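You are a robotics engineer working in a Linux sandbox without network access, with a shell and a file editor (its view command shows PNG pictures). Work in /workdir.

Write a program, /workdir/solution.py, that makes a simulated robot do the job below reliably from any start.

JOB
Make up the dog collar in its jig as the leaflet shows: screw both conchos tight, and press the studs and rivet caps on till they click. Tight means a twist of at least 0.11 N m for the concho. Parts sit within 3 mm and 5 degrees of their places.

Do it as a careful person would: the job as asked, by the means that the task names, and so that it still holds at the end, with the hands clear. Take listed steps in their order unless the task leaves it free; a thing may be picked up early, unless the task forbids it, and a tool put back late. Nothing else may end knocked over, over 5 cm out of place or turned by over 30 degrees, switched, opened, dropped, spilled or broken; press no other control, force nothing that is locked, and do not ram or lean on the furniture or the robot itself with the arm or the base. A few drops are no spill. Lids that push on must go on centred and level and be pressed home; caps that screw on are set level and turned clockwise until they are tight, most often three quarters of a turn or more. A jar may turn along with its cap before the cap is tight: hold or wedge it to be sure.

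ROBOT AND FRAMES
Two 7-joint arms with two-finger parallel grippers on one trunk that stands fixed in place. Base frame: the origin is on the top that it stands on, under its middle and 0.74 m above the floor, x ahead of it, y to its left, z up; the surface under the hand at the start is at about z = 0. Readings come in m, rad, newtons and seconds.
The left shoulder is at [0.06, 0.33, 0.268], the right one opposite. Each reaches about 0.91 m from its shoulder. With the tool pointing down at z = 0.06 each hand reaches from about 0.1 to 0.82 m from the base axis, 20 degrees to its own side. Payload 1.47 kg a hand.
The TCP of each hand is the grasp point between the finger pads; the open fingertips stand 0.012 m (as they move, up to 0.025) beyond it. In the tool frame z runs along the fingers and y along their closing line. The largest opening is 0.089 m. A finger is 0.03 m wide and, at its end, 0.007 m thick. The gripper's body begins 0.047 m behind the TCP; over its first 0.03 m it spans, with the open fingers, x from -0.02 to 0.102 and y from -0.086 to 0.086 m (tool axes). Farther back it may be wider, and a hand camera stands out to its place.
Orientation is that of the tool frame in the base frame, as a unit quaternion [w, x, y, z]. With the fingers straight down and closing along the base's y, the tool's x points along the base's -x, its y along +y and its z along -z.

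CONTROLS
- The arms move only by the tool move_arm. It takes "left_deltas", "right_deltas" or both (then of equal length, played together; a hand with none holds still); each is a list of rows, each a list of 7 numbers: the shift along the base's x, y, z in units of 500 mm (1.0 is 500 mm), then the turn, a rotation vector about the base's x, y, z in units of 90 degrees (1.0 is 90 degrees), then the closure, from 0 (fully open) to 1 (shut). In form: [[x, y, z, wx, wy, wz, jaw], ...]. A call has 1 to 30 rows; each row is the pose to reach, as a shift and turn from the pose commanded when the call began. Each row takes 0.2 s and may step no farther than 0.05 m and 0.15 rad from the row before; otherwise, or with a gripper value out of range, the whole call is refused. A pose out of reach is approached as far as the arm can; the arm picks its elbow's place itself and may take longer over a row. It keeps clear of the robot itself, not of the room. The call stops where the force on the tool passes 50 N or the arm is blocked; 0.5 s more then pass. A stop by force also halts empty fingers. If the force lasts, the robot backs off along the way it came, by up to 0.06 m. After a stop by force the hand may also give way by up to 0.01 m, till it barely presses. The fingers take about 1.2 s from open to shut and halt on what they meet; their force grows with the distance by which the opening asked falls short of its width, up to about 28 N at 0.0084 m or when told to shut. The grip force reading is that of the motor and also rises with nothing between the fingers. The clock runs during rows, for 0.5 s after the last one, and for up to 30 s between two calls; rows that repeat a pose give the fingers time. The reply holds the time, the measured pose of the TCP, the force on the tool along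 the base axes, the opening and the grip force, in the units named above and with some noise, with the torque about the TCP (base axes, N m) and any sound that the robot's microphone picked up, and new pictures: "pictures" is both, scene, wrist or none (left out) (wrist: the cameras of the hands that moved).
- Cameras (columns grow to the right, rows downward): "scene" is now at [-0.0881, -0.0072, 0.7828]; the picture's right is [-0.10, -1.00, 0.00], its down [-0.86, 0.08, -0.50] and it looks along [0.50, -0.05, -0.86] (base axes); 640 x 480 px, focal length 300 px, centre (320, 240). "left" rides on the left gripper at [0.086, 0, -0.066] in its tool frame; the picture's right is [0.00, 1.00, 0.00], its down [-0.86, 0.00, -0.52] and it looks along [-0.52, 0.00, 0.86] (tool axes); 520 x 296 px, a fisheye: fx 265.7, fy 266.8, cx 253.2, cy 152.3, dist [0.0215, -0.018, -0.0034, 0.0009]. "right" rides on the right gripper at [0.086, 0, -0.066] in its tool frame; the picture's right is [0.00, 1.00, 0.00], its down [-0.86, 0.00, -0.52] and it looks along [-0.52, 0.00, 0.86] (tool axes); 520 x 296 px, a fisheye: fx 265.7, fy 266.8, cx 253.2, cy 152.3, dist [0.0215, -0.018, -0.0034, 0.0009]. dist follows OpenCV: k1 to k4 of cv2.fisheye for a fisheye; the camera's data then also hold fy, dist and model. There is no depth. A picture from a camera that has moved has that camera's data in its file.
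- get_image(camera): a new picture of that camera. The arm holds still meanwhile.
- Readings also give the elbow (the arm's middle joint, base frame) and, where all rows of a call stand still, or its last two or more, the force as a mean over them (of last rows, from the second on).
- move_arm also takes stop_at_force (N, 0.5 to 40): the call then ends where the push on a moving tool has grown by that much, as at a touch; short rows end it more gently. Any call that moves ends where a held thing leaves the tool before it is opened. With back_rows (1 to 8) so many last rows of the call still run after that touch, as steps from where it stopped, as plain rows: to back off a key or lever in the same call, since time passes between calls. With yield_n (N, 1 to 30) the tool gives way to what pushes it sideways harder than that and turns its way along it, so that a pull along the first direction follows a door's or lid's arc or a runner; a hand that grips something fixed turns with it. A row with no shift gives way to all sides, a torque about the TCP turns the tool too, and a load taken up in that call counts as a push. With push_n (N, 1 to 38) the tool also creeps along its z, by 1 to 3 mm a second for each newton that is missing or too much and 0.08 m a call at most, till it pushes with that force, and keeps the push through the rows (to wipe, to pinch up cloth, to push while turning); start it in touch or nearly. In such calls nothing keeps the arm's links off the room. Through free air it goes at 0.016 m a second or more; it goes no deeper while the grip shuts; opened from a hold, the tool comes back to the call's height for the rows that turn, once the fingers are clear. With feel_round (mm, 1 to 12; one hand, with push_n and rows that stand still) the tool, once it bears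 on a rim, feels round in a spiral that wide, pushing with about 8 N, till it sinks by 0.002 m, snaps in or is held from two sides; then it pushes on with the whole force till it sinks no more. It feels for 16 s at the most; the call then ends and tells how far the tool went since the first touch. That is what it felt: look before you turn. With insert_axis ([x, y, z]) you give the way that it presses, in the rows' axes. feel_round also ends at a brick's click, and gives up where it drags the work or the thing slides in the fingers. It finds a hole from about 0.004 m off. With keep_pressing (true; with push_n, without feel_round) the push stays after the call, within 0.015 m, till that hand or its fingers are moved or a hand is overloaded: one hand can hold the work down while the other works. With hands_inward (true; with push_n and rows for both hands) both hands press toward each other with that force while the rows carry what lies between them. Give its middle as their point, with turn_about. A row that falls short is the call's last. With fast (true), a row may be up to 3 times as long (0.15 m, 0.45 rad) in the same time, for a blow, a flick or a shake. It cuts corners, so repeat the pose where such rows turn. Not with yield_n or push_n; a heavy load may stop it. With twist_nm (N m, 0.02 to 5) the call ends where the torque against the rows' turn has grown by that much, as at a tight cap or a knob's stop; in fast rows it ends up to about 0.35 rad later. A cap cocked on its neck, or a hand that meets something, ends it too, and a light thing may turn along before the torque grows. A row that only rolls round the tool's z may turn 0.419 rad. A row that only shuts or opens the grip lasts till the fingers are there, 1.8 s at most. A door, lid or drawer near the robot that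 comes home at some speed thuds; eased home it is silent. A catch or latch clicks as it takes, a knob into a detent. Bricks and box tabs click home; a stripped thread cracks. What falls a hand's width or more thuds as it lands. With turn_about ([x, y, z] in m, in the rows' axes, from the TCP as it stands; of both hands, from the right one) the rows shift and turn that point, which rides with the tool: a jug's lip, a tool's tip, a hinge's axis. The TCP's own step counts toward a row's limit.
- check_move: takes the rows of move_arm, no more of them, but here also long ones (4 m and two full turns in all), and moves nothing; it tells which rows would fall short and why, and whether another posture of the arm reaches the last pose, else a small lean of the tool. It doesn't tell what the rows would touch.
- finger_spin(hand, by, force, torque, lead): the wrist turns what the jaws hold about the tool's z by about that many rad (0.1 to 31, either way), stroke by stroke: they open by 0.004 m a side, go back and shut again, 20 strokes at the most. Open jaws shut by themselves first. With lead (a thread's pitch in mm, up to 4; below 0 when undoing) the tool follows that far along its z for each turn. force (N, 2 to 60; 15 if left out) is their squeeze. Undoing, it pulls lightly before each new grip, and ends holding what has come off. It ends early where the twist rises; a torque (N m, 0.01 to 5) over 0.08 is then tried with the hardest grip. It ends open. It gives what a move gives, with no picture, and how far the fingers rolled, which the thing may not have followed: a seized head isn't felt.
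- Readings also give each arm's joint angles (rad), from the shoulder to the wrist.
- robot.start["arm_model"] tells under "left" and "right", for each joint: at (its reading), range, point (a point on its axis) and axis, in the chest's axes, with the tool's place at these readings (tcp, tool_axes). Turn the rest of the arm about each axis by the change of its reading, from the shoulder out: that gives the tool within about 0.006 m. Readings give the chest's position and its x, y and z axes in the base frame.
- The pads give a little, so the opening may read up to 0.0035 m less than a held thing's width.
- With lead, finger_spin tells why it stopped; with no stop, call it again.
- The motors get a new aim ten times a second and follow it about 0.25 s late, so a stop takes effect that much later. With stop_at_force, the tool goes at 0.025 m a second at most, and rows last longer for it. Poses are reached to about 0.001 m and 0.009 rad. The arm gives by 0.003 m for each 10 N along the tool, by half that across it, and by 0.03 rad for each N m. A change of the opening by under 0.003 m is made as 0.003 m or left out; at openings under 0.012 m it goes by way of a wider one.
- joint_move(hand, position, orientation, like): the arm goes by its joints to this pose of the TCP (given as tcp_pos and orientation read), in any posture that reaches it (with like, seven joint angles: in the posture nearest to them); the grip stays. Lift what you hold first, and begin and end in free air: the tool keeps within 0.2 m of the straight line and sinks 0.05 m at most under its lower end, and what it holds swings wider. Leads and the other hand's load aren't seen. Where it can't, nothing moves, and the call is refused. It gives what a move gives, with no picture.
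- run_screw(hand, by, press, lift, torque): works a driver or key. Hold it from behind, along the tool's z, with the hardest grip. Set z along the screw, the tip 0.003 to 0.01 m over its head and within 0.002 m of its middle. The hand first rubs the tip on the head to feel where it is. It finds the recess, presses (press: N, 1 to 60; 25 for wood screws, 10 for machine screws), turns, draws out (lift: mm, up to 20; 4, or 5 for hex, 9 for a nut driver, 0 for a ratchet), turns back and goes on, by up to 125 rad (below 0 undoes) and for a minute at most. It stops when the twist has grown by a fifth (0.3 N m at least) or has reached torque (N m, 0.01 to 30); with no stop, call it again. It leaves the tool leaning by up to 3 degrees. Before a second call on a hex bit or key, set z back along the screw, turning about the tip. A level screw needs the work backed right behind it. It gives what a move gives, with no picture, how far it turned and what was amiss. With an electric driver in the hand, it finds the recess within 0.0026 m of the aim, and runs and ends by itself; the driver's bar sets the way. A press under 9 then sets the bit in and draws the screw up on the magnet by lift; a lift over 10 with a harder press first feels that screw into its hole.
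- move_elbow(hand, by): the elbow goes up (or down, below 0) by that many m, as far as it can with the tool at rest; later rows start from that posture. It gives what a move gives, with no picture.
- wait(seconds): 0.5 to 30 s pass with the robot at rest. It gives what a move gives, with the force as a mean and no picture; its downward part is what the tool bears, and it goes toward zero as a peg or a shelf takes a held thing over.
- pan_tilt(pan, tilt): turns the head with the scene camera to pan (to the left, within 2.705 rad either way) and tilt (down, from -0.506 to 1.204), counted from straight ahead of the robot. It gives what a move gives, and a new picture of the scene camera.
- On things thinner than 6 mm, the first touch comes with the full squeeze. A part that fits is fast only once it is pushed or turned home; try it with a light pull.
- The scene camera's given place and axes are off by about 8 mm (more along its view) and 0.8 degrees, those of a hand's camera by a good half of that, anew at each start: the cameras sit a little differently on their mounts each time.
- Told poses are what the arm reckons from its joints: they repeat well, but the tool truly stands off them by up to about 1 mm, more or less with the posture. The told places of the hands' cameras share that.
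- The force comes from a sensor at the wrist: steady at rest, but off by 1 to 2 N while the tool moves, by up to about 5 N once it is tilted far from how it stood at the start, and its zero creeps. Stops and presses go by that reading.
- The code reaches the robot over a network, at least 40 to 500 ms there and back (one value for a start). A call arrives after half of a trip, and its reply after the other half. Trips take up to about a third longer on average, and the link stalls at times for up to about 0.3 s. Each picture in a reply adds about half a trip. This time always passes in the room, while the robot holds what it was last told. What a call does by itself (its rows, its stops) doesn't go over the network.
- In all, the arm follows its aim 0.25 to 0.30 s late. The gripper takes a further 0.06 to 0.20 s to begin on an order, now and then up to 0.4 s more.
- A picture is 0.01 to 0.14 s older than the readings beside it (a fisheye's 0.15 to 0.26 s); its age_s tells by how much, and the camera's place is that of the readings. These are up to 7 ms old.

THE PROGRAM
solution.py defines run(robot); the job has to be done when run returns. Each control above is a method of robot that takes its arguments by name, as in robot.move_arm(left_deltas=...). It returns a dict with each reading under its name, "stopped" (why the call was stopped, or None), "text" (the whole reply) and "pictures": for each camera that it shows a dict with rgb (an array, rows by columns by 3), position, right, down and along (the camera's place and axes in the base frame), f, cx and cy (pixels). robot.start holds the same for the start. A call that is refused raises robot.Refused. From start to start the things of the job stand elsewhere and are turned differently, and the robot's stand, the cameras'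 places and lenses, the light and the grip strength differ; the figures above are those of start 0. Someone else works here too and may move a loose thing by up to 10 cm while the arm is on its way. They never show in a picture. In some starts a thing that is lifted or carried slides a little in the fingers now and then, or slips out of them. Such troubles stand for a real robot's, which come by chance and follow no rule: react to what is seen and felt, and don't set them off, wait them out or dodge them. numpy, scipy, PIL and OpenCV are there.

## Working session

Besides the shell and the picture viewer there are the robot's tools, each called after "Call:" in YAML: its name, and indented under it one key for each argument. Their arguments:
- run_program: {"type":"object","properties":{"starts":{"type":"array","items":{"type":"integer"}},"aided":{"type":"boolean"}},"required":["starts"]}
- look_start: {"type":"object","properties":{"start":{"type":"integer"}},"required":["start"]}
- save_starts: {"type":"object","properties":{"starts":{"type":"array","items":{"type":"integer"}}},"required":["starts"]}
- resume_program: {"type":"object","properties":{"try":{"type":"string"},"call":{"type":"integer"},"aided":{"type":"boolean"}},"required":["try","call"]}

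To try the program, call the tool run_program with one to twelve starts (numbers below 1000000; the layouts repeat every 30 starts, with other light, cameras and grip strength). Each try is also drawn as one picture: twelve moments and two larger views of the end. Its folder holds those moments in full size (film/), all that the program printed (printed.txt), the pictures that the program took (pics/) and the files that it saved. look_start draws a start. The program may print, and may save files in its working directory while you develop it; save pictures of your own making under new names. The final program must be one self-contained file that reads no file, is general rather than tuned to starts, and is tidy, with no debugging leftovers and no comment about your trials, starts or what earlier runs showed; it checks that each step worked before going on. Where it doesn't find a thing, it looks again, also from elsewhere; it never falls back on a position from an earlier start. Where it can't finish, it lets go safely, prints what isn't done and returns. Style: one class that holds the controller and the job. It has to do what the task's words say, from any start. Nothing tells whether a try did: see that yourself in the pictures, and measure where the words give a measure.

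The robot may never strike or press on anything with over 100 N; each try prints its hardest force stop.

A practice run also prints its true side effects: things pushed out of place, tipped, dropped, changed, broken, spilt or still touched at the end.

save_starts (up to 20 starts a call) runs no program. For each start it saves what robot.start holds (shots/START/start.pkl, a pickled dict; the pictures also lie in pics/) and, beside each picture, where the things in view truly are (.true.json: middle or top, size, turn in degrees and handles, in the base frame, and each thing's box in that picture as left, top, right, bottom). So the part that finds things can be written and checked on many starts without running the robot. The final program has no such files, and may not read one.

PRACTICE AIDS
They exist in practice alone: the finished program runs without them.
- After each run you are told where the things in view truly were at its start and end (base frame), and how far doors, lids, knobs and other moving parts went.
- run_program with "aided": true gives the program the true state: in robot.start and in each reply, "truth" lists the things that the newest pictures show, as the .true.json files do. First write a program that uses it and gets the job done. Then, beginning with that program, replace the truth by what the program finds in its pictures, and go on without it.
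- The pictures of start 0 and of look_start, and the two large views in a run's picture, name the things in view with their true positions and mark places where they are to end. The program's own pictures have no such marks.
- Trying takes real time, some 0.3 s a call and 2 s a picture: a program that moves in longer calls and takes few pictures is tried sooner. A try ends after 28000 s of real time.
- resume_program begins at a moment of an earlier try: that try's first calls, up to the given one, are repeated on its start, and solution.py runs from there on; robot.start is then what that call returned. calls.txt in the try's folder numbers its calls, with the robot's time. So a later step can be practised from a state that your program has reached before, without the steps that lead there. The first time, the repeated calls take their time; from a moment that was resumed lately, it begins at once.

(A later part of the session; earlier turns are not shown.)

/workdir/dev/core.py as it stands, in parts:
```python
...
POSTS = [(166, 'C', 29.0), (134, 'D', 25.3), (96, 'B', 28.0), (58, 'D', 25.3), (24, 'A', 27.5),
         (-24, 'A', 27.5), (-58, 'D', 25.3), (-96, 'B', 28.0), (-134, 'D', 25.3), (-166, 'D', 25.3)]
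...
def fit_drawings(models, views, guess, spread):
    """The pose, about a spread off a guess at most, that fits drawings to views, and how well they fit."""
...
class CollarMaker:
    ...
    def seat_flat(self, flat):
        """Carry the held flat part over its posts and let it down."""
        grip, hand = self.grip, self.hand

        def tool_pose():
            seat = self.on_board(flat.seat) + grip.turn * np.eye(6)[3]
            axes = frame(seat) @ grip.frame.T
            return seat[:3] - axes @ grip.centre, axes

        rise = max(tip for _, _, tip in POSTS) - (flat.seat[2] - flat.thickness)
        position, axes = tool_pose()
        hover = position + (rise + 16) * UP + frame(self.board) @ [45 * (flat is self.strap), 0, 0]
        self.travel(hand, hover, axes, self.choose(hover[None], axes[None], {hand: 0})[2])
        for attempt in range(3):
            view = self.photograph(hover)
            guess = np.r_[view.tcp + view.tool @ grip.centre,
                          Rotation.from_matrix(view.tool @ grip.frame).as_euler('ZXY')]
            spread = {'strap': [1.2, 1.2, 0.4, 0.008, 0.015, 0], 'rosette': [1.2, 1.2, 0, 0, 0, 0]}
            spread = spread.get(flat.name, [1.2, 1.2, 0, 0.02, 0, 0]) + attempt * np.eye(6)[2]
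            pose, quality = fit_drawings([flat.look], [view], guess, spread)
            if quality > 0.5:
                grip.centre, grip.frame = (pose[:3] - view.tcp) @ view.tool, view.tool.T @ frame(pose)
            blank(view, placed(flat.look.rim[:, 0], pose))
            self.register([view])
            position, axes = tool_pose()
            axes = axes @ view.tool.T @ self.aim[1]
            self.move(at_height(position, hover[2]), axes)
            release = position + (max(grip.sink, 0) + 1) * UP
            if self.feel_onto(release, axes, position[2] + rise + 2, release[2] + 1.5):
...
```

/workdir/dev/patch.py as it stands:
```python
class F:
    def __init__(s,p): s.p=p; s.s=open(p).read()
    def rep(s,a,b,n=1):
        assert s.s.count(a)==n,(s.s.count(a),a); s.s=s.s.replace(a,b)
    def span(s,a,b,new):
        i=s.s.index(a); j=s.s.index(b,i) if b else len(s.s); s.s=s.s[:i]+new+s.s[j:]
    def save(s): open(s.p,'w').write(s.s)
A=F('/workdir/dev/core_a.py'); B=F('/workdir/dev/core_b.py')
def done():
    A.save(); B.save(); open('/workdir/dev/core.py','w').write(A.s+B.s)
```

```bash
cd /workdir; cat > dev/p_tmp.py <<'E'
from patch import *
B.rep('''            spread = {'strap': [1.2, 1.2, 0.4, 0.008, 0.015, 0], 'rosette': [1.2, 1.2, 0, 0, 0, 0]}
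            spread = spread.get(flat.name, [1.2, 1.2, 0, 0.02, 0, 0]) + attempt * np.eye(6)[2]
            pose, quality = fit_drawings([flat.look], [view], guess, spread)
''','''            pose, quality = fit_drawings([flat.look], [view], guess, spread + attempt * np.eye(6)[2])
''')
B.rep('''        rise = max(tip for _, _, tip in POSTS) - (flat.seat[2] - flat.thickness)
''','''        # Fingers that hold the tab by its ends hide those ends, but also centre it.
        spread = {'strap': [1.2, 1.2, 0.4, 0.008, 0.015, 0], 'plate': [1.2, 1.2, 0, 0.02, 0, 0],
                  'rosette': [1.2, 1.2, 0, 0, 0, 0], 'tab': [1.2, 1.2 * (grip.width < 30), 0, 0.02, 0, 0]}[flat.name]
        rise = max(tip for _, _, tip in POSTS) - (flat.seat[2] - flat.thickness)
''')
done()
E
dev/py p_tmp.py; awk 'length>120' dev/core.py; echo '{"bad":14,"time":3500}' > dev/cfg.json; timeout 550 dev/py dry.py 0 16 3 2>&1 | tail -12 | cut -c1-250
```

```text
== 16 The collar is made up.
  calls 515 pics 118 sim 882s cpu 73s rstr33/-0/2.5 rpla73/-0/2.5 rros36/0/2.5 rros36/0/2.5 rtab22/14/2.5 rst90>22 rst90>22 rst90>22 rst90>17 rst90>22 rst154>96 rst90>22 []
== 3 The collar is made up.
  calls 568 pics 122 sim 970s cpu 80s rstr33/0/2.5 rpla73/0/2.5 rros36/-0/2.5 lros36/-0/2.5 rco0>0[375. -79.] rtab22/14/2.5 rst90>22 rst90>90 rst90>22 lst90>25 lst90>22 lst90>22 rst90>31 []
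```

```bash
cd /workdir; cat dev/cfg.json solution.py; cat dev/core_a.py dev/core_b.py | cmp - dev/core.py && echo same; grep -n "BARE_END\|hide those ends\|part.score > 0\|self.take_part(\*plan)" dev/core.py | cut -c1-140; ls runs | tail -3; pgrep -af python | head
```

```text
{"bad":14,"time":3500}
import sys; sys.path.insert(0,'/workdir/dev')
from wrap import run
same
50:BARE_END = (-70, 238, 20, 26, 17)
1155:        if (part.quality > least and part.score > 0 and clearance(part.centre[None], 0, prisms) > 1
1198:                blank(view, placed(rectangle(*BARE_END)[:, 0], self.board))
1354:        # Fingers that hold the tab by its ends hide those ends, but also centre it.
1648:        self.take_part(*plan)
036_start256
037_start232
038_start239
```

Call:
run_program:
  starts: [240,241,242,244,245,246,247,248,249,250,251,262]

```text
start 240: the program ran to its end; ended at 2000 s after 831 calls; force stops 0; side effects: none; picture: runs/039_start240/film.png
truly, at the start (base frame, m): tan face strap middle [0.363, -0.055, 0.024], turned -90.0 degrees; brass collar plate middle [0.288, 0.02, 0.022], turned -90.0 degrees; red rosette middle [0.288, -0.155, 0.023], turned -90.0 degrees; red rosette middle [0.288, -0.215, 0.023], turned -90.0 degrees; lead ring tab middle [0.361, 0.207, 0.036], turned -90.0 degrees; rivet cap middle [0.412, -0.116, 0.006], turned 85.0 degrees; rivet cap middle [0.32, 0.012, 0.018], turned 167.0 degrees; concho middle [0.412, 0.069, 0.007], turned -167.0 degrees; concho middle [0.393, -0.396, 0.013], turned 108.0 degrees; cone stud middle [0.365, 0.292, 0.006], turned 19.0 degrees; cone stud middle [0.321, 0.04, 0.019], turned -9.0 degrees; cone stud middle [0.317, 0.109, 0.019], turned 178.0 degrees; cone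 stud middle [0.408, -0.35, 0.007], turned 123.0 degrees; cone stud middle [0.391, -0.294, 0.019], turned 97.0 degrees; cone stud middle [0.325, -0.267, 0.019], turned -73.0 degrees; collar leaflet middle [0.565, 0.056, 0.133], turned -89.0 degrees
truly, at the end (base frame, m): tan face strap middle [0.209, -0.043, 0.018], turned -90.0 degrees; brass collar plate middle [0.209, -0.044, 0.021], turned -90.0 degrees; red rosette middle [0.209, 0.052, 0.021], turned -90.0 degrees; red rosette middle [0.209, -0.139, 0.021], turned -91.0 degrees; lead ring tab middle [0.21, 0.132, 0.034], turned -91.0 degrees; rivet cap middle [0.21, -0.067, 0.028], turned 5.0 degrees; rivet cap middle [0.21, -0.019, 0.028], turned 87.0 degrees; concho middle [0.21, 0.053, 0.029], turned 100.0 degrees; concho middle [0.21, -0.139, 0.029], turned -17.0 degrees; cone stud middle [0.21, -0.209, 0.029], turned -125.0 degrees; cone stud middle [0.21, -0.101, 0.029], turned 11.0 degrees; cone stud middle [0.21, 0.015, 0.029], turned -132.0 degrees; folded orange t-shirt middle [0.113, 0.716, 0.029], turned -89.0 degrees; folded orange t-shirt middle [0.13, 0.721, 0.009], turned -91.0 degrees; orange t-shirt middle [0.536, 0.753, 0.048], its own corners (two of the hem, then the upper outer ends) [[0.443, 0.745, 0.007], [0.547, 0.771, 0.006], [0.456, 0.627, 0.016], [0.468, 0.812, 0.005]], the middle of its top edge [0.646, 0.721, 0.008], 12% lying open; washing box middle [0.545, 0.73, 0.043], turned -90.0 degrees
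Setback: the stud on post 1 is not fast.
Setback: the stud on post 1 is not fast.
The collar is made up.

start 241: the program ran to its end; ended at 1490 s after 599 calls; force stops 0; side effects: none; picture: runs/039_start241/film.png
truly, at the start (base frame, m): tan face strap middle [0.363, -0.055, 0.024], turned -90.0 degrees; brass collar plate middle [0.288, 0.02, 0.022], turned -90.0 degrees; red rosette middle [0.288, -0.155, 0.023], turned -90.0 degrees; red rosette middle [0.288, -0.215, 0.023], turned -90.0 degrees; lead ring tab middle [0.361, 0.207, 0.036], turned -90.0 degrees; rivet cap middle [0.441, 0.093, 0.006], turned -99.0 degrees; rivet cap middle [0.305, 0.113, 0.018], turned 4.0 degrees; concho middle [0.425, -0.187, 0.007], turned 152.0 degrees; concho middle [0.266, -0.314, 0.019], turned -10.0 degrees; cone stud middle [0.375, 0.254, 0.019], turned -11.0 degrees; cone stud middle [0.428, -0.049, 0.007], turned -93.0 degrees; cone stud middle [0.433, -0.137, 0.007], turned 134.0 degrees; cone stud middle [0.258, -0.257, 0.019], turned -89.0 degrees; cone stud middle [0.279, -0.377, 0.019], turned 65.0 degrees; cone stud middle [0.22, -0.375, 0.019], turned -162.0 degrees; collar leaflet middle [0.583, -0.07, 0.133], turned -92.0 degrees
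truly, at the end (base frame, m): tan face strap middle [0.209, -0.042, 0.018], turned -90.0 degrees; brass collar plate middle [0.209, -0.042, 0.021], turned -90.0 degrees; red rosette middle [0.209, 0.054, 0.021], turned -90.0 degrees; red rosette middle [0.21, -0.139, 0.021], turned -90.0 degrees; lead ring tab middle [0.21, 0.133, 0.034], turned -90.0 degrees; rivet cap middle [0.21, -0.067, 0.028], turned -124.0 degrees; rivet cap middle [0.21, -0.019, 0.028], turned -41.0 degrees; concho middle [0.21, 0.053, 0.029], turned 72.0 degrees; concho middle [0.21, -0.139, 0.029], turned 80.0 degrees; cone stud middle [0.21, 0.091, 0.029], turned 136.0 degrees; cone stud middle [0.21, 0.015, 0.029], turned 4.0 degrees; cone stud middle [0.21, -0.101, 0.029], turned -33.0 degrees; cone stud middle [0.21, -0.209, 0.029], turned -151.0 degrees; cone stud middle [0.21, -0.177, 0.029], turned -101.0 degrees; folded orange t-shirt middle [0.113, 0.716, 0.029], turned -89.0 degrees; folded orange t-shirt middle [0.13, 0.721, 0.009], turned -91.0 degrees
The collar is made up.

start 242: the program ran to its end; ended at 1515 s after 615 calls; force stops 0; side effects: none; picture: runs/039_start242/film.png
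truly, at the start (base frame, m): tan face strap middle [0.363, -0.055, 0.024], turned -90.0 degrees; brass collar plate middle [0.288, 0.02, 0.022], turned -90.0 degrees; red rosette middle [0.288, -0.155, 0.023], turned -90.0 degrees; red rosette middle [0.288, -0.215, 0.023], turned -90.0 degrees; lead ring tab middle [0.361, 0.207, 0.036], turned -90.0 degrees; rivet cap middle [0.411, -0.046, 0.006], turned -87.0 degrees; rivet cap middle [0.413, 0.017, 0.006], turned -143.0 degrees; concho middle [0.409, -0.166, 0.012], turned -92.0 degrees; concho middle [0.27, -0.368, 0.019], turned -93.0 degrees; cone stud middle [0.213, 0.267, 0.019], turned -79.0 degrees; cone stud middle [0.288, 0.19, 0.021], turned 90.0 degrees; cone stud middle [0.429, 0.188, 0.007], turned -36.0 degrees; cone stud middle [0.422, -0.273, 0.006], turned -3.0 degrees; cone stud middle [0.394, -0.397, 0.007], turned -22.0 degrees; cone stud middle [0.267, -0.331, 0.019], turned 25.0 degrees; collar leaflet middle [0.572, 0.034, 0.133], turned -89.0 degrees
truly, at the end (base frame, m): tan face strap middle [0.21, -0.044, 0.018], turned -90.0 degrees; brass collar plate middle [0.209, -0.044, 0.021], turned -90.0 degrees; red rosette middle [0.209, 0.052, 0.021], turned -89.0 degrees; red rosette middle [0.209, -0.139, 0.021], turned -90.0 degrees; lead ring tab middle [0.21, 0.132, 0.034], turned -90.0 degrees; rivet cap middle [0.209, -0.019, 0.028], turned -172.0 degrees; rivet cap middle [0.209, -0.067, 0.028], turned -50.0 degrees; concho middle [0.209, -0.139, 0.029], turned -113.0 degrees; concho middle [0.209, 0.053, 0.029], turned -110.0 degrees; cone stud middle [0.209, 0.091, 0.029], turned -54.0 degrees; cone stud middle [0.209, 0.123, 0.033], turned 169.0 degrees; cone stud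 middle [0.209, 0.015, 0.029], turned -145.0 degrees; cone stud middle [0.209, -0.209, 0.029], turned 1.0 degrees; cone stud middle [0.209, -0.101, 0.029], turned 170.0 degrees; folded orange t-shirt middle [0.113, 0.716, 0.029], turned -89.0 degrees; folded orange t-shirt middle [0.13, 0.721, 0.009], turned -91.0 degrees
The collar is made up.

start 244: the program ran to its end; ended at 1591 s after 669 calls; force stops 0; side effects: none; picture: runs/039_start244/film.png
truly, at the start (base frame, m): tan face strap middle [0.413, -0.005, 0.024], turned -90.0 degrees; brass collar plate middle [0.338, 0.07, 0.022], turned -90.0 degrees; red rosette middle [0.338, -0.105, 0.023], turned -90.0 degrees; red rosette middle [0.338, -0.165, 0.023], turned -90.0 degrees; lead ring tab middle [0.411, 0.257, 0.036], turned -90.0 degrees; rivet cap middle [0.503, -0.107, 0.006], turned 18.0 degrees; rivet cap middle [0.366, 0.173, 0.018], turned -131.0 degrees; concho middle [0.36, -0.005, 0.019], turned -163.0 degrees; concho middle [0.459, -0.254, 0.013], turned 40.0 degrees; cone stud middle [0.265, 0.336, 0.006], turned 145.0 degrees; cone stud middle [0.458, 0.161, 0.007], turned 73.0 degrees; cone stud middle [0.499, 0.014, 0.007], turned -44.0 degrees; cone stud middle [0.466, -0.312, 0.009], turned -19.0 degrees; cone stud middle [0.41, -0.295, 0.019], turned -137.0 degrees; cone stud middle [0.4, -0.255, 0.021], turned 90.0 degrees; collar leaflet middle [0.627, 0.008, 0.133], turned -95.0 degrees
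truly, at the end (base frame, m): tan face strap middle [0.259, 0.008, 0.018], turned -90.0 degrees; brass collar plate middle [0.259, 0.007, 0.021], turned -90.0 degrees; red rosette middle [0.259, 0.104, 0.021], turned -88.0 degrees; red rosette middle [0.259, -0.089, 0.021], turned -89.0 degrees; lead ring tab middle [0.26, 0.184, 0.034], turned -90.0 degrees; rivet cap middle [0.26, -0.017, 0.028], turned 0.0 degrees; rivet cap middle [0.26, 0.031, 0.028], turned 176.0 degrees; concho middle [0.26, 0.103, 0.029], turned -165.0 degrees; concho middle [0.26, -0.089, 0.029], turned -172.0 degrees; cone stud middle [0.26, -0.051, 0.029], turned -112.0 degrees; cone stud middle [0.259, -0.159, 0.029], turned -19.0 degrees; folded orange t-shirt middle [0.163, 0.766, 0.029], turned -89.0 degrees; folded orange t-shirt middle [0.18, 0.771, 0.009], turned -91.0 degrees
Setback: the part slipped out of the fingers.
Setback: the part slipped out of the fingers.
The collar is made up.

start 245: the program ran to its end; ended at 1529 s after 673 calls; force stops 0; side effects: none; picture: runs/039_start245/film.png
truly, at the start (base frame, m): tan face strap middle [0.413, -0.005, 0.024], turned -90.0 degrees; brass collar plate middle [0.338, 0.07, 0.022], turned -90.0 degrees; red rosette middle [0.338, -0.105, 0.023], turned -90.0 degrees; red rosette middle [0.338, -0.165, 0.023], turned -90.0 degrees; lead ring tab middle [0.411, 0.257, 0.036], turned -90.0 degrees; rivet cap middle [0.474, -0.089, 0.006], turned 31.0 degrees; rivet cap middle [0.344, 0.252, 0.018], turned -39.0 degrees; concho middle [0.472, 0.065, 0.007], turned 29.0 degrees; concho middle [0.405, -0.258, 0.019], turned 166.0 degrees; cone stud middle [0.425, 0.31, 0.019], turned 55.0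 degrees; cone stud middle [0.371, 0.22, 0.019], turned -71.0 degrees; cone stud middle [0.47, 0.224, 0.007], turned -108.0 degrees; cone stud middle [0.338, -0.351, 0.007], turned -98.0 degrees; cone stud middle [0.382, -0.359, 0.007], turned -175.0 degrees; cone stud middle [0.463, -0.211, 0.007], turned -73.0 degrees; collar leaflet middle [0.59, -0.012, 0.133], turned -91.0 degrees
truly, at the end (base frame, m): tan face strap middle [0.26, 0.007, 0.018], turned -90.0 degrees; brass collar plate middle [0.26, 0.007, 0.021], turned -90.0 degrees; red rosette middle [0.26, 0.102, 0.021], turned -90.0 degrees; red rosette middle [0.26, -0.089, 0.021], turned -89.0 degrees; lead ring tab middle [0.26, 0.182, 0.034], turned -90.0 degrees; rivet cap middle [0.26, 0.031, 0.028], turned 25.0 degrees; rivet cap middle [0.26, -0.017, 0.028], turned -112.0 degrees; concho middle [0.26, 0.103, 0.029], turned -56.0 degrees; concho middle [0.26, -0.089, 0.029], turned -164.0 degrees; cone stud middle [0.26, 0.065, 0.029], turned 104.0 degrees; cone stud middle [0.26, 0.173, 0.033], turned 169.0 degrees; cone stud middle [0.26, 0.141, 0.029], turned 131.0 degrees; cone stud middle [0.26, -0.127, 0.029], turned -32.0 degrees; cone stud middle [0.26, -0.159, 0.029], turned 89.0 degrees; cone stud middle [0.26, -0.051, 0.029], turned 148.0 degrees; folded orange t-shirt middle [0.164, 0.766, 0.029], turned -89.0 degrees
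Setback: the part slipped out of the fingers.
The collar is made up.

start 246: the program ran to its end; ended at 1406 s after 643 calls; force stops 0; side effects: none; picture: runs/039_start246/film.png
truly, at the start (base frame, m): tan face strap middle [0.413, -0.005, 0.024], turned -90.0 degrees; brass collar plate middle [0.338, 0.07, 0.022], turned -90.0 degrees; red rosette middle [0.338, -0.105, 0.023], turned -90.0 degrees; red rosette middle [0.338, -0.165, 0.023], turned -90.0 degrees; lead ring tab middle [0.411, 0.257, 0.036], turned -90.0 degrees; rivet cap middle [0.48, -0.064, 0.006], turned -92.0 degrees; rivet cap middle [0.464, -0.149, 0.006], turned 7.0 degrees; concho middle [0.488, 0.112, 0.007], turned -64.0 degrees; concho middle [0.46, -0.272, 0.007], turned -38.0 degrees; cone stud middle [0.461, 0.334, 0.007], turned 38.0 degrees; cone stud middle [0.486, 0.171, 0.007], turned -121.0 degrees; cone stud middle [0.337, 0.247, 0.019], turned 113.0 degrees; cone stud middle [0.337, -0.351, 0.006], turned -8.0 degrees; cone stud middle [0.372, -0.304, 0.019], turned 159.0 degrees; cone stud middle [0.358, -0.355, 0.007], turned 94.0 degrees; collar board middle [0.33, -0.005, 0.013], turned -90.0 degrees
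truly, at the end (base frame, m): tan face strap middle [0.259, 0.007, 0.018], turned -90.0 degrees; brass collar plate middle [0.26, 0.006, 0.021], turned -90.0 degrees; red rosette middle [0.259, 0.103, 0.021], turned -94.0 degrees; red rosette middle [0.259, -0.089, 0.021], turned -89.0 degrees; lead ring tab middle [0.259, 0.182, 0.034], turned -90.0 degrees; rivet cap middle [0.26, 0.031, 0.028], turned -58.0 degrees; rivet cap middle [0.26, -0.017, 0.028], turned 119.0 degrees; concho middle [0.26, 0.103, 0.029], turned -110.0 degrees; concho middle [0.26, -0.089, 0.029], turned 51.0 degrees; cone stud middle [0.26, 0.065, 0.029], turned -156.0 degrees; cone stud middle [0.26, -0.051, 0.029], turned -15.0 degrees; cone stud middle [0.26, -0.159, 0.029], turned -100.0 degrees; folded orange t-shirt middle [0.163, 0.766, 0.029], turned -89.0 degrees; folded orange t-shirt middle [0.18, 0.771, 0.009], turned -91.0 degrees
Setback: no hand can get there.
The collar is made up.

start 247: the program ran to its end; ended at 1735 s after 706 calls; force stops 0; side effects: none; picture: runs/039_start247/film.png
truly, at the start (base frame, m): tan face strap middle [0.363, -0.105, 0.024], turned -90.0 degrees; brass collar plate middle [0.288, -0.03, 0.022], turned -90.0 degrees; red rosette middle [0.288, -0.205, 0.023], turned -90.0 degrees; red rosette middle [0.288, -0.265, 0.023], turned -90.0 degrees; lead ring tab middle [0.361, 0.157, 0.036], turned -90.0 degrees; rivet cap middle [0.405, 0.152, 0.006], turned 18.0 degrees; rivet cap middle [0.46, -0.213, 0.006], turned 75.0 degrees; concho middle [0.423, 0.042, 0.007], turned -137.0 degrees; concho middle [0.351, -0.392, 0.019], turned 37.0 degrees; cone stud middle [0.277, 0.241, 0.007], turned 159.0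 degrees; cone stud middle [0.437, -0.159, 0.007], turned 39.0 degrees; cone stud middle [0.429, -0.069, 0.007], turned 159.0 degrees; cone stud middle [0.248, -0.452, 0.007], turned -179.0 degrees; cone stud middle [0.337, -0.453, 0.009], turned -97.0 degrees; cone stud middle [0.38, -0.334, 0.019], turned -155.0 degrees; cream sewing spool middle [0.32, -0.53, 0.022], turned -90.0 degrees
truly, at the end (base frame, m): tan face strap middle [0.209, -0.094, 0.018], turned -90.0 degrees; brass collar plate middle [0.209, -0.093, 0.021], turned -90.0 degrees; red rosette middle [0.209, 0.003, 0.021], turned -91.0 degrees; red rosette middle [0.209, -0.189, 0.021], turned -90.0 degrees; lead ring tab middle [0.209, 0.082, 0.034], turned -89.0 degrees; rivet cap middle [0.209, -0.117, 0.028], turned -113.0 degrees; rivet cap middle [0.209, -0.069, 0.028], turned 147.0 degrees; concho middle [0.209, 0.003, 0.029], turned 112.0 degrees; concho middle [0.209, -0.189, 0.029], turned -7.0 degrees; cone stud middle [0.209, -0.259, 0.029], turned 85.0 degrees; cone stud middle [0.209, -0.151, 0.029], turned 30.0 degrees; folded orange t-shirt middle [0.114, 0.666, 0.029], turned -89.0 degrees; folded orange t-shirt middle [0.131, 0.671, 0.009], turned -91.0 degrees; orange t-shirt middle [0.537, 0.703, 0.048], its own corners (two of the hem, then the upper outer ends) [[0.443, 0.695, 0.007], [0.547, 0.721, 0.006], [0.456, 0.577, 0.016], [0.468, 0.762, 0.005]], the middle of its top edge [0.646, 0.671, 0.008], 12% lying open; washing box middle [0.545, 0.68, 0.043], turned -90.0 degrees
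Setback: the cap has been moved.
Setback: the cap is not where it was expected.
The collar is made up.

start 248: the program ran to its end; ended at 2109 s after 928 calls; force stops 0; side effects: none; picture: runs/039_start248/film.png
truly, at the start (base frame, m): tan face strap middle [0.413, -0.005, 0.024], turned -90.0 degrees; brass collar plate middle [0.338, 0.07, 0.022], turned -90.0 degrees; red rosette middle [0.338, -0.105, 0.023], turned -90.0 degrees; red rosette middle [0.338, -0.165, 0.023], turned -90.0 degrees; lead ring tab middle [0.411, 0.257, 0.036], turned -90.0 degrees; rivet cap middle [0.46, 0.213, 0.006], turned -80.0 degrees; rivet cap middle [0.48, -0.083, 0.006], turned 173.0 degrees; concho middle [0.49, 0.142, 0.007], turned -135.0 degrees; concho middle [0.368, -0.349, 0.007], turned 106.0 degrees; cone stud middle [0.482, 0.263, 0.007], turned 150.0 degrees; cone stud middle [0.327, 0.185, 0.019], turned 104.0 degrees; cone stud middle [0.46, 0.061, 0.007], turned 55.0 degrees; cone stud middle [0.455, -0.235, 0.006], turned 3.0 degrees; cone stud middle [0.319, -0.241, 0.019], turned 10.0 degrees; cone stud middle [0.34, -0.308, 0.019], turned -57.0 degrees; cream sewing spool middle [0.37, -0.43, 0.022], turned -90.0 degrees
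truly, at the end (base frame, m): tan face strap middle [0.26, 0.008, 0.018], turned -90.0 degrees; brass collar plate middle [0.26, 0.007, 0.021], turned -90.0 degrees; red rosette middle [0.26, 0.104, 0.021], turned -92.0 degrees; red rosette middle [0.26, -0.089, 0.021], turned -89.0 degrees; lead ring tab middle [0.259, 0.182, 0.034], turned -90.0 degrees; concho middle [0.26, 0.103, 0.029], turned 126.0 degrees; concho middle [0.26, -0.089, 0.029], turned -78.0 degrees; cone stud middle [0.26, -0.159, 0.029], turned 85.0 degrees; folded orange t-shirt middle [0.163, 0.766, 0.029], turned -89.0 degrees; folded orange t-shirt middle [0.18, 0.771, 0.009], turned -91.0 degrees
Setback: the part slipped out of the fingers.
Setback: the part slipped out of the fingers.
Setback: the stud on post 10 is not fast.
Setback: the post is not to be felt.
Setback: the stud on post 10 is not fast.
Setback: no hand can get there.
Setback: no hand can get there.
Setback: no hand can get there.
Setback: no hand can get there.
Setback: the post is not to be felt.
The collar is made up.

start 249: the program ran to its end; ended at 1668 s after 676 calls; force stops 0; side effects: none; picture: runs/039_start249/film.png
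truly, at the start (base frame, m): tan face strap middle [0.363, -0.005, 0.024], turned -90.0 degrees; brass collar plate middle [0.288, 0.07, 0.022], turned -90.0 degrees; red rosette middle [0.288, -0.105, 0.023], turned -90.0 degrees; red rosette middle [0.288, -0.165, 0.023], turned -90.0 degrees; lead ring tab middle [0.361, 0.257, 0.036], turned -90.0 degrees; rivet cap middle [0.413, -0.03, 0.006], turned 15.0 degrees; rivet cap middle [0.421, 0.082, 0.006], turned -172.0 degrees; concho middle [0.314, 0.0, 0.019], turned 5.0 degrees; concho middle [0.411, -0.233, 0.007], turned -83.0 degrees; cone stud middle [0.331, 0.312, 0.019], turned -64.0 degrees; cone stud middle [0.294, 0.253, 0.019], turned 39.0 degrees; cone stud middle [0.451, 0.252, 0.007], turned 144.0 degrees; cone stud middle [0.261, -0.314, 0.019], turned -85.0 degrees; cone stud middle [0.319, -0.234, 0.019], turned 77.0 degrees; cone stud middle [0.298, -0.306, 0.019], turned 160.0 degrees; collar leaflet middle [0.559, -0.005, 0.133], turned -90.0 degrees
truly, at the end (base frame, m): tan face strap middle [0.21, 0.008, 0.018], turned -90.0 degrees; brass collar plate middle [0.21, 0.007, 0.021], turned -90.0 degrees; red rosette middle [0.21, 0.103, 0.021], turned -90.0 degrees; red rosette middle [0.21, -0.088, 0.021], turned -89.0 degrees; lead ring tab middle [0.211, 0.184, 0.034], turned -91.0 degrees; rivet cap middle [0.21, 0.032, 0.028], turned -67.0 degrees; rivet cap middle [0.21, -0.016, 0.028], turned 95.0 degrees; concho middle [0.21, 0.104, 0.029], turned -8.0 degrees; concho middle [0.21, -0.088, 0.029], turned 1.0 degrees; cone stud middle [0.21, -0.158, 0.029], turned -57.0 degrees; cone stud middle [0.21, 0.066, 0.029], turned -119.0 degrees; cone stud middle [0.21, -0.05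, 0.029], turned -14.0 degrees; folded orange t-shirt middle [0.113, 0.766, 0.029], turned -89.0 degrees; folded orange t-shirt middle [0.13, 0.771, 0.009], turned -91.0 degrees
Setback: the fingers met something on their way down.
Setback: the part slipped out of the fingers.
The collar is made up.

start 250: the program ran to its end; ended at 1637 s after 672 calls; force stops 0; side effects: none; picture: runs/039_start250/film.png
truly, at the start (base frame, m): tan face strap middle [0.413, -0.105, 0.024], turned -90.0 degrees; brass collar plate middle [0.338, -0.03, 0.022], turned -90.0 degrees; red rosette middle [0.338, -0.205, 0.023], turned -90.0 degrees; red rosette middle [0.338, -0.265, 0.023], turned -90.0 degrees; lead ring tab middle [0.411, 0.157, 0.036], turned -90.0 degrees; rivet cap middle [0.358, 0.068, 0.018], turned 89.0 degrees; rivet cap middle [0.307, 0.019, 0.018], turned 92.0 degrees; concho middle [0.464, -0.304, 0.007], turned -44.0 degrees; concho middle [0.419, -0.356, 0.019], turned 24.0 degrees; cone stud middle [0.291, 0.243, 0.006], turned 107.0 degrees; cone stud middle [0.491, 0.003, 0.007], turned 94.0 degrees; cone stud middle [0.463, -0.07, 0.007], turned -75.0 degrees; cone stud middle [0.316, -0.329, 0.019], turned -34.0 degrees; cone stud middle [0.406, -0.406, 0.019], turned 106.0 degrees; cone stud middle [0.338, -0.398, 0.019], turned 42.0 degrees; cream sewing spool middle [0.37, -0.53, 0.022], turned -90.0 degrees
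truly, at the end (base frame, m): tan face strap middle [0.259, -0.092, 0.018], turned -90.0 degrees; brass collar plate middle [0.259, -0.093, 0.021], turned -90.0 degrees; red rosette middle [0.259, 0.003, 0.021], turned -90.0 degrees; red rosette middle [0.26, -0.188, 0.021], turned -90.0 degrees; lead ring tab middle [0.259, 0.083, 0.034], turned -90.0 degrees; rivet cap middle [0.26, -0.117, 0.028], turned 92.0 degrees; rivet cap middle [0.26, -0.069, 0.028], turned 47.0 degrees; concho middle [0.26, 0.003, 0.029], turned -128.0 degrees; concho middle [0.26, -0.189, 0.029], turned -69.0 degrees; cone stud middle [0.26, -0.035, 0.029], turned 156.0 degrees; cone stud middle [0.26, 0.073, 0.033], turned -120.0 degrees; cone stud middle [0.26, 0.041, 0.029], turned -62.0 degrees; cone stud middle [0.26, -0.151, 0.029], turned 54.0 degrees; cone stud middle [0.26, -0.259, 0.029], turned -74.0 degrees; folded orange t-shirt middle [0.163, 0.666, 0.029], turned -89.0 degrees; folded orange t-shirt middle [0.18, 0.671, 0.009], turned -91.0 degrees
The collar is made up.

start 251: the program ran to its end; ended at 1649 s after 731 calls; force stops 0; side effects: none; picture: runs/039_start251/film.png
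truly, at the start (base frame, m): tan face strap middle [0.413, -0.105, 0.024], turned -90.0 degrees; brass collar plate middle [0.338, -0.03, 0.022], turned -90.0 degrees; red rosette middle [0.338, -0.205, 0.023], turned -90.0 degrees; red rosette middle [0.338, -0.265, 0.023], turned -90.0 degrees; lead ring tab middle [0.411, 0.157, 0.036], turned -90.0 degrees; rivet cap middle [0.455, 0.123, 0.006], turned 37.0 degrees; rivet cap middle [0.485, -0.219, 0.006], turned 172.0 degrees; concho middle [0.345, 0.043, 0.019], turned -48.0 degrees; concho middle [0.402, -0.369, 0.019], turned 157.0 degrees; cone stud middle [0.314, 0.245, 0.007], turned 103.0 degrees; cone stud middle [0.461, -0.058, 0.007], turned -35.0 degrees; cone stud middle [0.456, 0.045, 0.007], turned 12.0 degrees; cone stud middle [0.382, -0.454, 0.007], turned -83.0 degrees; cone stud middle [0.34, -0.422, 0.019], turned -132.0 degrees; cone stud middle [0.424, -0.453, 0.006], turned -106.0 degrees; collar leaflet middle [0.637, -0.036, 0.133], turned -90.0 degrees
truly, at the end (base frame, m): tan face strap middle [0.259, -0.094, 0.018], turned -90.0 degrees; brass collar plate middle [0.259, -0.093, 0.021], turned -90.0 degrees; red rosette middle [0.259, 0.003, 0.021], turned -89.0 degrees; red rosette middle [0.26, -0.189, 0.021], turned -90.0 degrees; lead ring tab middle [0.26, 0.083, 0.034], turned -91.0 degrees; rivet cap middle [0.26, -0.069, 0.028], turned 26.0 degrees; rivet cap middle [0.26, -0.117, 0.028], turned 179.0 degrees; concho middle [0.26, 0.003, 0.029], turned -125.0 degrees; concho middle [0.26, -0.189, 0.029], turned 156.0 degrees; cone stud middle [0.26, -0.035, 0.029], turned -1.0 degrees; cone stud middle [0.26, -0.151, 0.029], turned 1.0 degrees; cone stud middle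 [0.26, -0.259, 0.029], turned 177.0 degrees; folded orange t-shirt middle [0.163, 0.666, 0.029], turned -89.0 degrees; folded orange t-shirt middle [0.18, 0.671, 0.009], turned -91.0 degrees
Setback: the part slipped out of the fingers.
Setback: the stud is not where it was expected.
Setback: no hand can get there.
Setback: no hand can get there.
The collar is made up.

start 262: the program ran to its end; ended at 1852 s after 754 calls; force stops 0; side effects: none; picture: runs/039_start262/film.png
truly, at the start (base frame, m): tan face strap middle [0.363, -0.105, 0.024], turned -90.0 degrees; brass collar plate middle [0.288, -0.03, 0.022], turned -90.0 degrees; red rosette middle [0.288, -0.205, 0.023], turned -90.0 degrees; red rosette middle [0.288, -0.265, 0.023], turned -90.0 degrees; lead ring tab middle [0.361, 0.157, 0.036], turned -90.0 degrees; rivet cap middle [0.322, 0.016, 0.018], turned -43.0 degrees; rivet cap middle [0.415, -0.079, 0.006], turned 7.0 degrees; concho middle [0.411, -0.233, 0.007], turned 37.0 degrees; concho middle [0.368, -0.452, 0.007], turned -168.0 degrees; cone stud middle [0.352, 0.208, 0.019], turned 51.0 degrees; cone stud middle [0.434, 0.115, 0.007], turned 69.0 degrees; cone stud middle [0.409, -0.008, 0.007], turned 139.0 degrees; cone stud middle [0.29, -0.41, 0.019], turned -13.0 degrees; cone stud middle [0.29, -0.494, 0.007], turned -116.0 degrees; cone stud middle [0.389, -0.37, 0.019], turned 17.0 degrees; collar leaflet middle [0.561, 0.005, 0.133], turned -96.0 degrees
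truly, at the end (base frame, m): tan face strap middle [0.21, -0.093, 0.018], turned -90.0 degrees; brass collar plate middle [0.209, -0.093, 0.021], turned -90.0 degrees; red rosette middle [0.21, 0.003, 0.021], turned -89.0 degrees; red rosette middle [0.21, -0.189, 0.021], turned -90.0 degrees; lead ring tab middle [0.21, 0.084, 0.034], turned -89.0 degrees; rivet cap middle [0.21, -0.069, 0.028], turned -109.0 degrees; rivet cap middle [0.21, -0.117, 0.028], turned 89.0 degrees; concho middle [0.21, 0.003, 0.029], turned 109.0 degrees; concho middle [0.21, -0.189, 0.029], turned -61.0 degrees; cone stud middle [0.21, -0.227, 0.029], turned 26.0 degrees; cone stud middle [0.21, -0.259, 0.029], turned 116.0 degrees; cone stud middle [0.21, -0.151, 0.029], turned 2.0 degrees; folded orange t-shirt middle [0.114, 0.666, 0.029], turned -89.0 degrees; folded orange t-shirt middle [0.131, 0.671, 0.009], turned -91.0 degrees; orange t-shirt middle [0.537, 0.703, 0.048], its own corners (two of the hem, then the upper outer ends) [[0.443, 0.695, 0.007], [0.547, 0.721, 0.006], [0.456, 0.577, 0.016], [0.468, 0.762, 0.005]], the middle of its top edge [0.646, 0.671, 0.008], 12% lying open; washing box middle [0.545, 0.68, 0.043], turned -90.0 degrees
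Setback: the fingers did not close on the part as planned.
Setback: the stud is not where it was expected.
Setback: the fingers did not close on the part as planned.
The collar is made up.
```

```bash
cd /workdir; sed -n '/fasten stud on post 1$/,/post 2$/p' runs/039_start240/log.txt | cut -c1-235 | head -50; echo ======; sed -n '/fasten stud on post 10$/,$p' runs/039_start248/log.txt | cut -c1-215 | grep -v "fit bright\|register\|holds" | head -80; ls runs/039_start240/film
```

```text
== 308 t=881 cpu=173 fasten stud on post 1
 examined 314 <stud [315.7 108.2  19.3] tilt 87 az 178 q 0.50 d 0.25> 
 closed 320 right aim [309.2 108.4  39.9] at [309.1 108.7  39.9] x [-1.0, 0.03, 0.0] width 14.0 for 13.6
 holds [-6.4 -0.  20.6] [1.0, -0.0, -0.06] direct False margin 9.0
 let go 326 at [280.5  91.1  38.3] lean 64 <stud [265.3  95.1  20. ] tilt 22 az 165 q 0.50 d 0.25> F [-0.1, 0.4, 0.7]
== 328 t=924 cpu=178 fasten stud on post 1
 examined 335 <stud [268.   93.1  21.1] tilt 1 az 113 q 0.42 d 0.28> 
 closed 341 right aim [267.6  93.2  38.5] at [267.7  93.4  38.5] x [-0.14, 0.99, 0.0] width 13.5 for 13.6
 holds [-0.2  0.  17.4] [0.0, 0.0, -1.0] direct True margin 9.0
    fit bright 1 q 1.14 moved [-0.1 -0.1 -0.2] [-0.1  0.   0. ]
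 register 344 [278.3 -56.6  -0. ] [-0.2  0.   0. ] change [-0.1 -0.1 -0. ] [-0.1  0.   0. ]
 gauged 347 0.7
 felt 349 True calls 2 aim [208.9 121.8  51.6] at [208.9 121.4  51.6] entered<54.6 grip [-0.1  0.  18.1]
 let go 350 at [208.9 121.4  51.6] lean -0 <stud [208.9 121.2  24.5] tilt 0 az 72 q 0.42 d 0.28> F [0.1, -0.1, 0.8]
 pressed 354 False covered False  [0.2 0.  3.3]
!! SETBACK 360 fasten the stud on post 1 is not fast
== 360 t=985 cpu=184 fasten stud on post 1
 examined 366 <stud [320.5  39.3  18.8] tilt 90 az -8 q 0.60 d 0.21> 
 closed 372 right aim [325.6  35.4  38.4] at [325.6  35.5  38.4] x [0.92, -0.39, 0.0] width 14.0 for 13.6
 holds [-6.2  0.  19.6] [1.0, -0.0, -0.0] direct False margin 5.0
 let go 377 at [368.9  -1.2  37.3] lean 68 <stud [373.1 -16.5  20. ] tilt 22 az -76 q 0.60 d 0.21> F [0.6, 0.2, 0.3]
== 379 t=1028 cpu=189 fasten stud on post 1
 examined 386 <stud [372.3 -13.5  21.1] tilt 1 az 16 q 0.40 d 0.20> 
 closed 392 right aim [372.5 -13.6  38.5] at [372.3 -13.5  38.3] x [1.0, 0.02, 0.0] width 14.0 for 13.6
 holds [ 0.2  0.  17.2] [0.0, 0.0, -1.0] direct True margin 9.0
    fit bright 1 q 1.10 moved [-0.1  0.1 -0.3] [-0.1  0.   0. ]
 register 395 [278.2 -56.5  -0. ] [-0.3  0.   0. ] change [-0.1  0.1  0. ] [-0.1  0.   0. ]
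 gauged 398 13.7
 felt 400 True calls 2 aim [209.  120.9  64.4] at [209.  121.7  66.3] entered<67.4 grip [ 0.9  0.  30.9]
 let go 402 at [209.3 122.   66. ] lean -0 <stud [209.3 122.8  24.5] tilt 0 az 135 q 0.40 d 0.20> F [0.6, -0.3, 0.9]
   . 404 move_arm [213.1 123.3  75.7] [0.3, 0.0, 0.8] heard: thud | stopped in row 6 (right hand): the held thing left the tool; the commanded pose is now the measured one
 pressed 406 False covered False 
!! SETBACK 412 fasten the stud on post 1 is not fast
== 412 t=1095 cpu=194 fasten stud on post 1
 examined 418 <stud [363.3 290.2   5.8] tilt 120 az -43 q 0.34 d 0.47> 
 closed 424 right aim [361.4 291.9  30.5] at [361.8 292.   30.6] x [-0.63, 0.59, 0.5] width 14.0 for 13.6
 holds [-14.6  -0.   20.2] [-1.0, -0.0, 0.01] direct False margin 9.0
 let go 429 at [341.8 123.9  40.5] lean -0 <stud [349.2 111.2  20. ] tilt 90 az -60 q 0.34 d 0.47> F [0.4, 0.0, 0.6]
== 431 t=1139 cpu=198 fasten stud on post 1
 examined 437 <stud [347.8 109.7  18.8] tilt 90 az -59 q 0.48 d 0.35> 
 closed 443 right aim [351.9 102.6  39.6] at [351.8 102.8  39.7] x [0.52, -0.85, -0.09] width 14.0 for 13.6
 holds [-6.   0.  21.5] [1.0, -0.0, -0.09] direct False margin 9.0
 let go 449 at [369.1  -1.1  38.2] lean 64 <stud [373.4 -17.2  20. ] tilt 21 az -75 q 0.48 d 0.35> F [0.0, 0.3, 0.4]
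== 451 t=1180 cpu=202 fasten stud on post 1
 examined 457 <stud [372.2 -15.3  21.1] tilt 1 az -39 q 0.43 d 0.26> 
 closed 463 right aim [372.6 -15.2  38.5] at [372.5 -15.1  38.5] x [0.81, 0.58, 0.0] width 14.0 for 13.6
 holds [ 0.   0.  17.4] [0.0, 0.0, -1.0] direct True margin 9.0
    fit bright 1 q 1.29 moved [-0.4  0.8  0.3] [0.1 0.  0. ]
 register 466 [277.8 -55.8   0. ] [-0.2  0.   0. ] change [-0.4  0.8  0. ] [0.1 0.  0. ]
 gauged 469 12.1
======
== 594 t=1358 cpu=199 fasten stud on post 10
 examined 629 <stud [ 455.4 -236.4    5.6] tilt 119 az -163 q 0.44 d 0.28> 
 closed 639 left aim [ 457.9 -234.9   30.5] at [ 457.2 -234.6   30. ] x [0.83, 0.26, 0.5] width 14.0 for 13.6
 let go 644 at [439.2 -57.5  39.3] lean -0 <stud [425.6 -61.2  20. ] tilt 89 az -165 q 0.44 d 0.28> F [-0.4, -0.3, -0.2]
== 646 t=1474 cpu=216 fasten stud on post 10
 examined 652 <stud [425.7 -61.1  19.1] tilt 88 az -167 q 0.54 d 0.29> 
 closed 658 left aim [419.5 -62.2  39.8] at [419.7 -62.9  40. ] x [-0.97, -0.23, 0.0] width 14.0 for 13.6
 let go 664 at [354.7 -20.7  37.6] lean 64 <stud [340.7 -28.8  20. ] tilt 24 az -150 q 0.54 d 0.29> F [-0.4, -0.3, -0.6]
== 666 t=1516 cpu=221 fasten stud on post 10
 examined 675 <stud [343.7 -27.1  21. ] tilt 0 az -82 q 0.30 d 0.05> 
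 closed 681 left aim [344.  -27.5  38.4] at [344.1 -27.9  38.3] x [0.61, 0.79, 0.0] width 14.0 for 13.6
 gauged 687 0.0
 felt 689 True calls 2 aim [ 260.3 -156.8   46.8] at [ 259.9 -157.2   47.1] entered<50.1 grip [ 1.1  0.  17.3]
 let go 690 at [ 259.9 -157.2   47.1] lean -0 <stud [ 259.9 -158.3   33.3] tilt 0 az -45 q 0.30 d 0.05> F [-0.3, -0.4, -0.2]
 pressed 694 False covered False  [-0.3  0.2  3.4]
!! SETBACK 700 fasten the stud on post 10 is not fast
== 700 t=1579 cpu=228 fasten stud on post 10
 examined 760 <stud [ 259.6 -159.5   29.1] tilt 1 az -138 q 0.53 d 0.44> 
 closed 770 left aim [ 261.4 -154.9   46.5] at [ 261.3 -155.2   46.3] x [-0.31, -0.95, 0.0] width 14.0 for 13.6
!! SETBACK 775 fasten put_on gauge gauge the post is not to be felt
 let go 780 at [315.9 -56.2  38.4] lean 0 <stud [316.9 -59.8  20. ] tilt 0 az -173 q 0.53 d 0.44> F [-0.3, -0.3, -0.3]
== 782 t=1783 cpu=276 fasten stud on post 10
 examined 790 <stud [317.2 -58.9  21.2] tilt 2 az -131 q 0.32 d 0.00> 
 closed 796 left aim [317.9 -59.   38.6] at [317.7 -58.5  38.6] x [1.0, 0.06, 0.0] width 14.0 for 13.6
 gauged 802 0.3
 felt 804 True calls 2 aim [ 260.5 -158.4   47.2] at [ 260.4 -158.8   47.5] entered<50.5 grip [-0.4  0.  17.7]
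 let go 805 at [ 260.4 -158.8   47.5] lean 0 <stud [ 260.3 -158.5   33.3] tilt 0 az 143 q 0.32 d 0.00> F [-0.2, -0.1, -0.5]
 pressed 809 False covered False 
!! SETBACK 815 fasten the stud on post 10 is not fast
== 815 t=1846 cpu=285 fasten stud on post 10
!! SETBACK 815 fasten fetch examine examine look_at choose no hand can get there
== 815 t=1846 cpu=285 fasten stud on post 10
!! SETBACK 815 fasten fetch examine examine look_at choose no hand can get there
== 815 t=1846 cpu=285 fasten stud on post 10
!! SETBACK 815 fasten fetch examine examine look_at choose no hand can get there
== 815 t=1846 cpu=285 fasten stud on post 10
!! SETBACK 815 fasten fetch examine examine look_at choose no hand can get there
== 815 t=1846 cpu=285 fasten stud on post 10
 examined 875 <stud [ 260.1 -159.1   29.1] tilt 1 az -71 q 0.55 d 0.26> 
 closed 884 left aim [ 260.1 -155.6   46.5] at [ 260.5 -155.5   46.5] x [-0.18, -0.98, 0.0] width 14.0 for 13.6
!! SETBACK 889 fasten put_on gauge gauge the post is not to be felt
 let go 894 at [326.9 -40.3  38.5] lean -0 <stud [329.  -43.9  20. ] tilt 0 az -120 q 0.55 d 0.26> F [-0.5, -0.4, -0.5]
== 896 t=2048 cpu=337 fasten stud on post 10
 examined 902 <stud [328.2 -42.3  21.2] tilt 2 az -70 q 0.35 d 0.31> 
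 closed 908 left aim [328.4 -41.7  38.6] at [328.5 -41.9  38.8] x [-0.94, -0.35, 0.0] width 13.6 for 13.6
 gauged 914 0.2
 felt 916 True calls 2 aim [ 260.3 -157.6   47.3] at [ 260.1 -157.5   47.7] entered<50.6 grip [ 0.1  0.  17.8]
 let go 917 at [ 260.1 -157.5   47.7] lean -0 <stud [ 260.  -157.6   33.3] tilt 0 az -60 q 0.35 d 0.31> F [-0.2, -0.5, -0.6]
 pressed 925 True covered True  [-0.2 -0.8  3.7] [-0.4 -0.4  8. ] [ 0.3 -2.2  9.3]
END 928 2109.2 341.961047892
00_0s.png
01_45s.png
02_87s.png
03_172s.png
04_274s.png
05_388s.png
06_655s.png
07_923s.png
08_1137s.png
09_1400s.png
10_1637s.png
11_2000s.png
```

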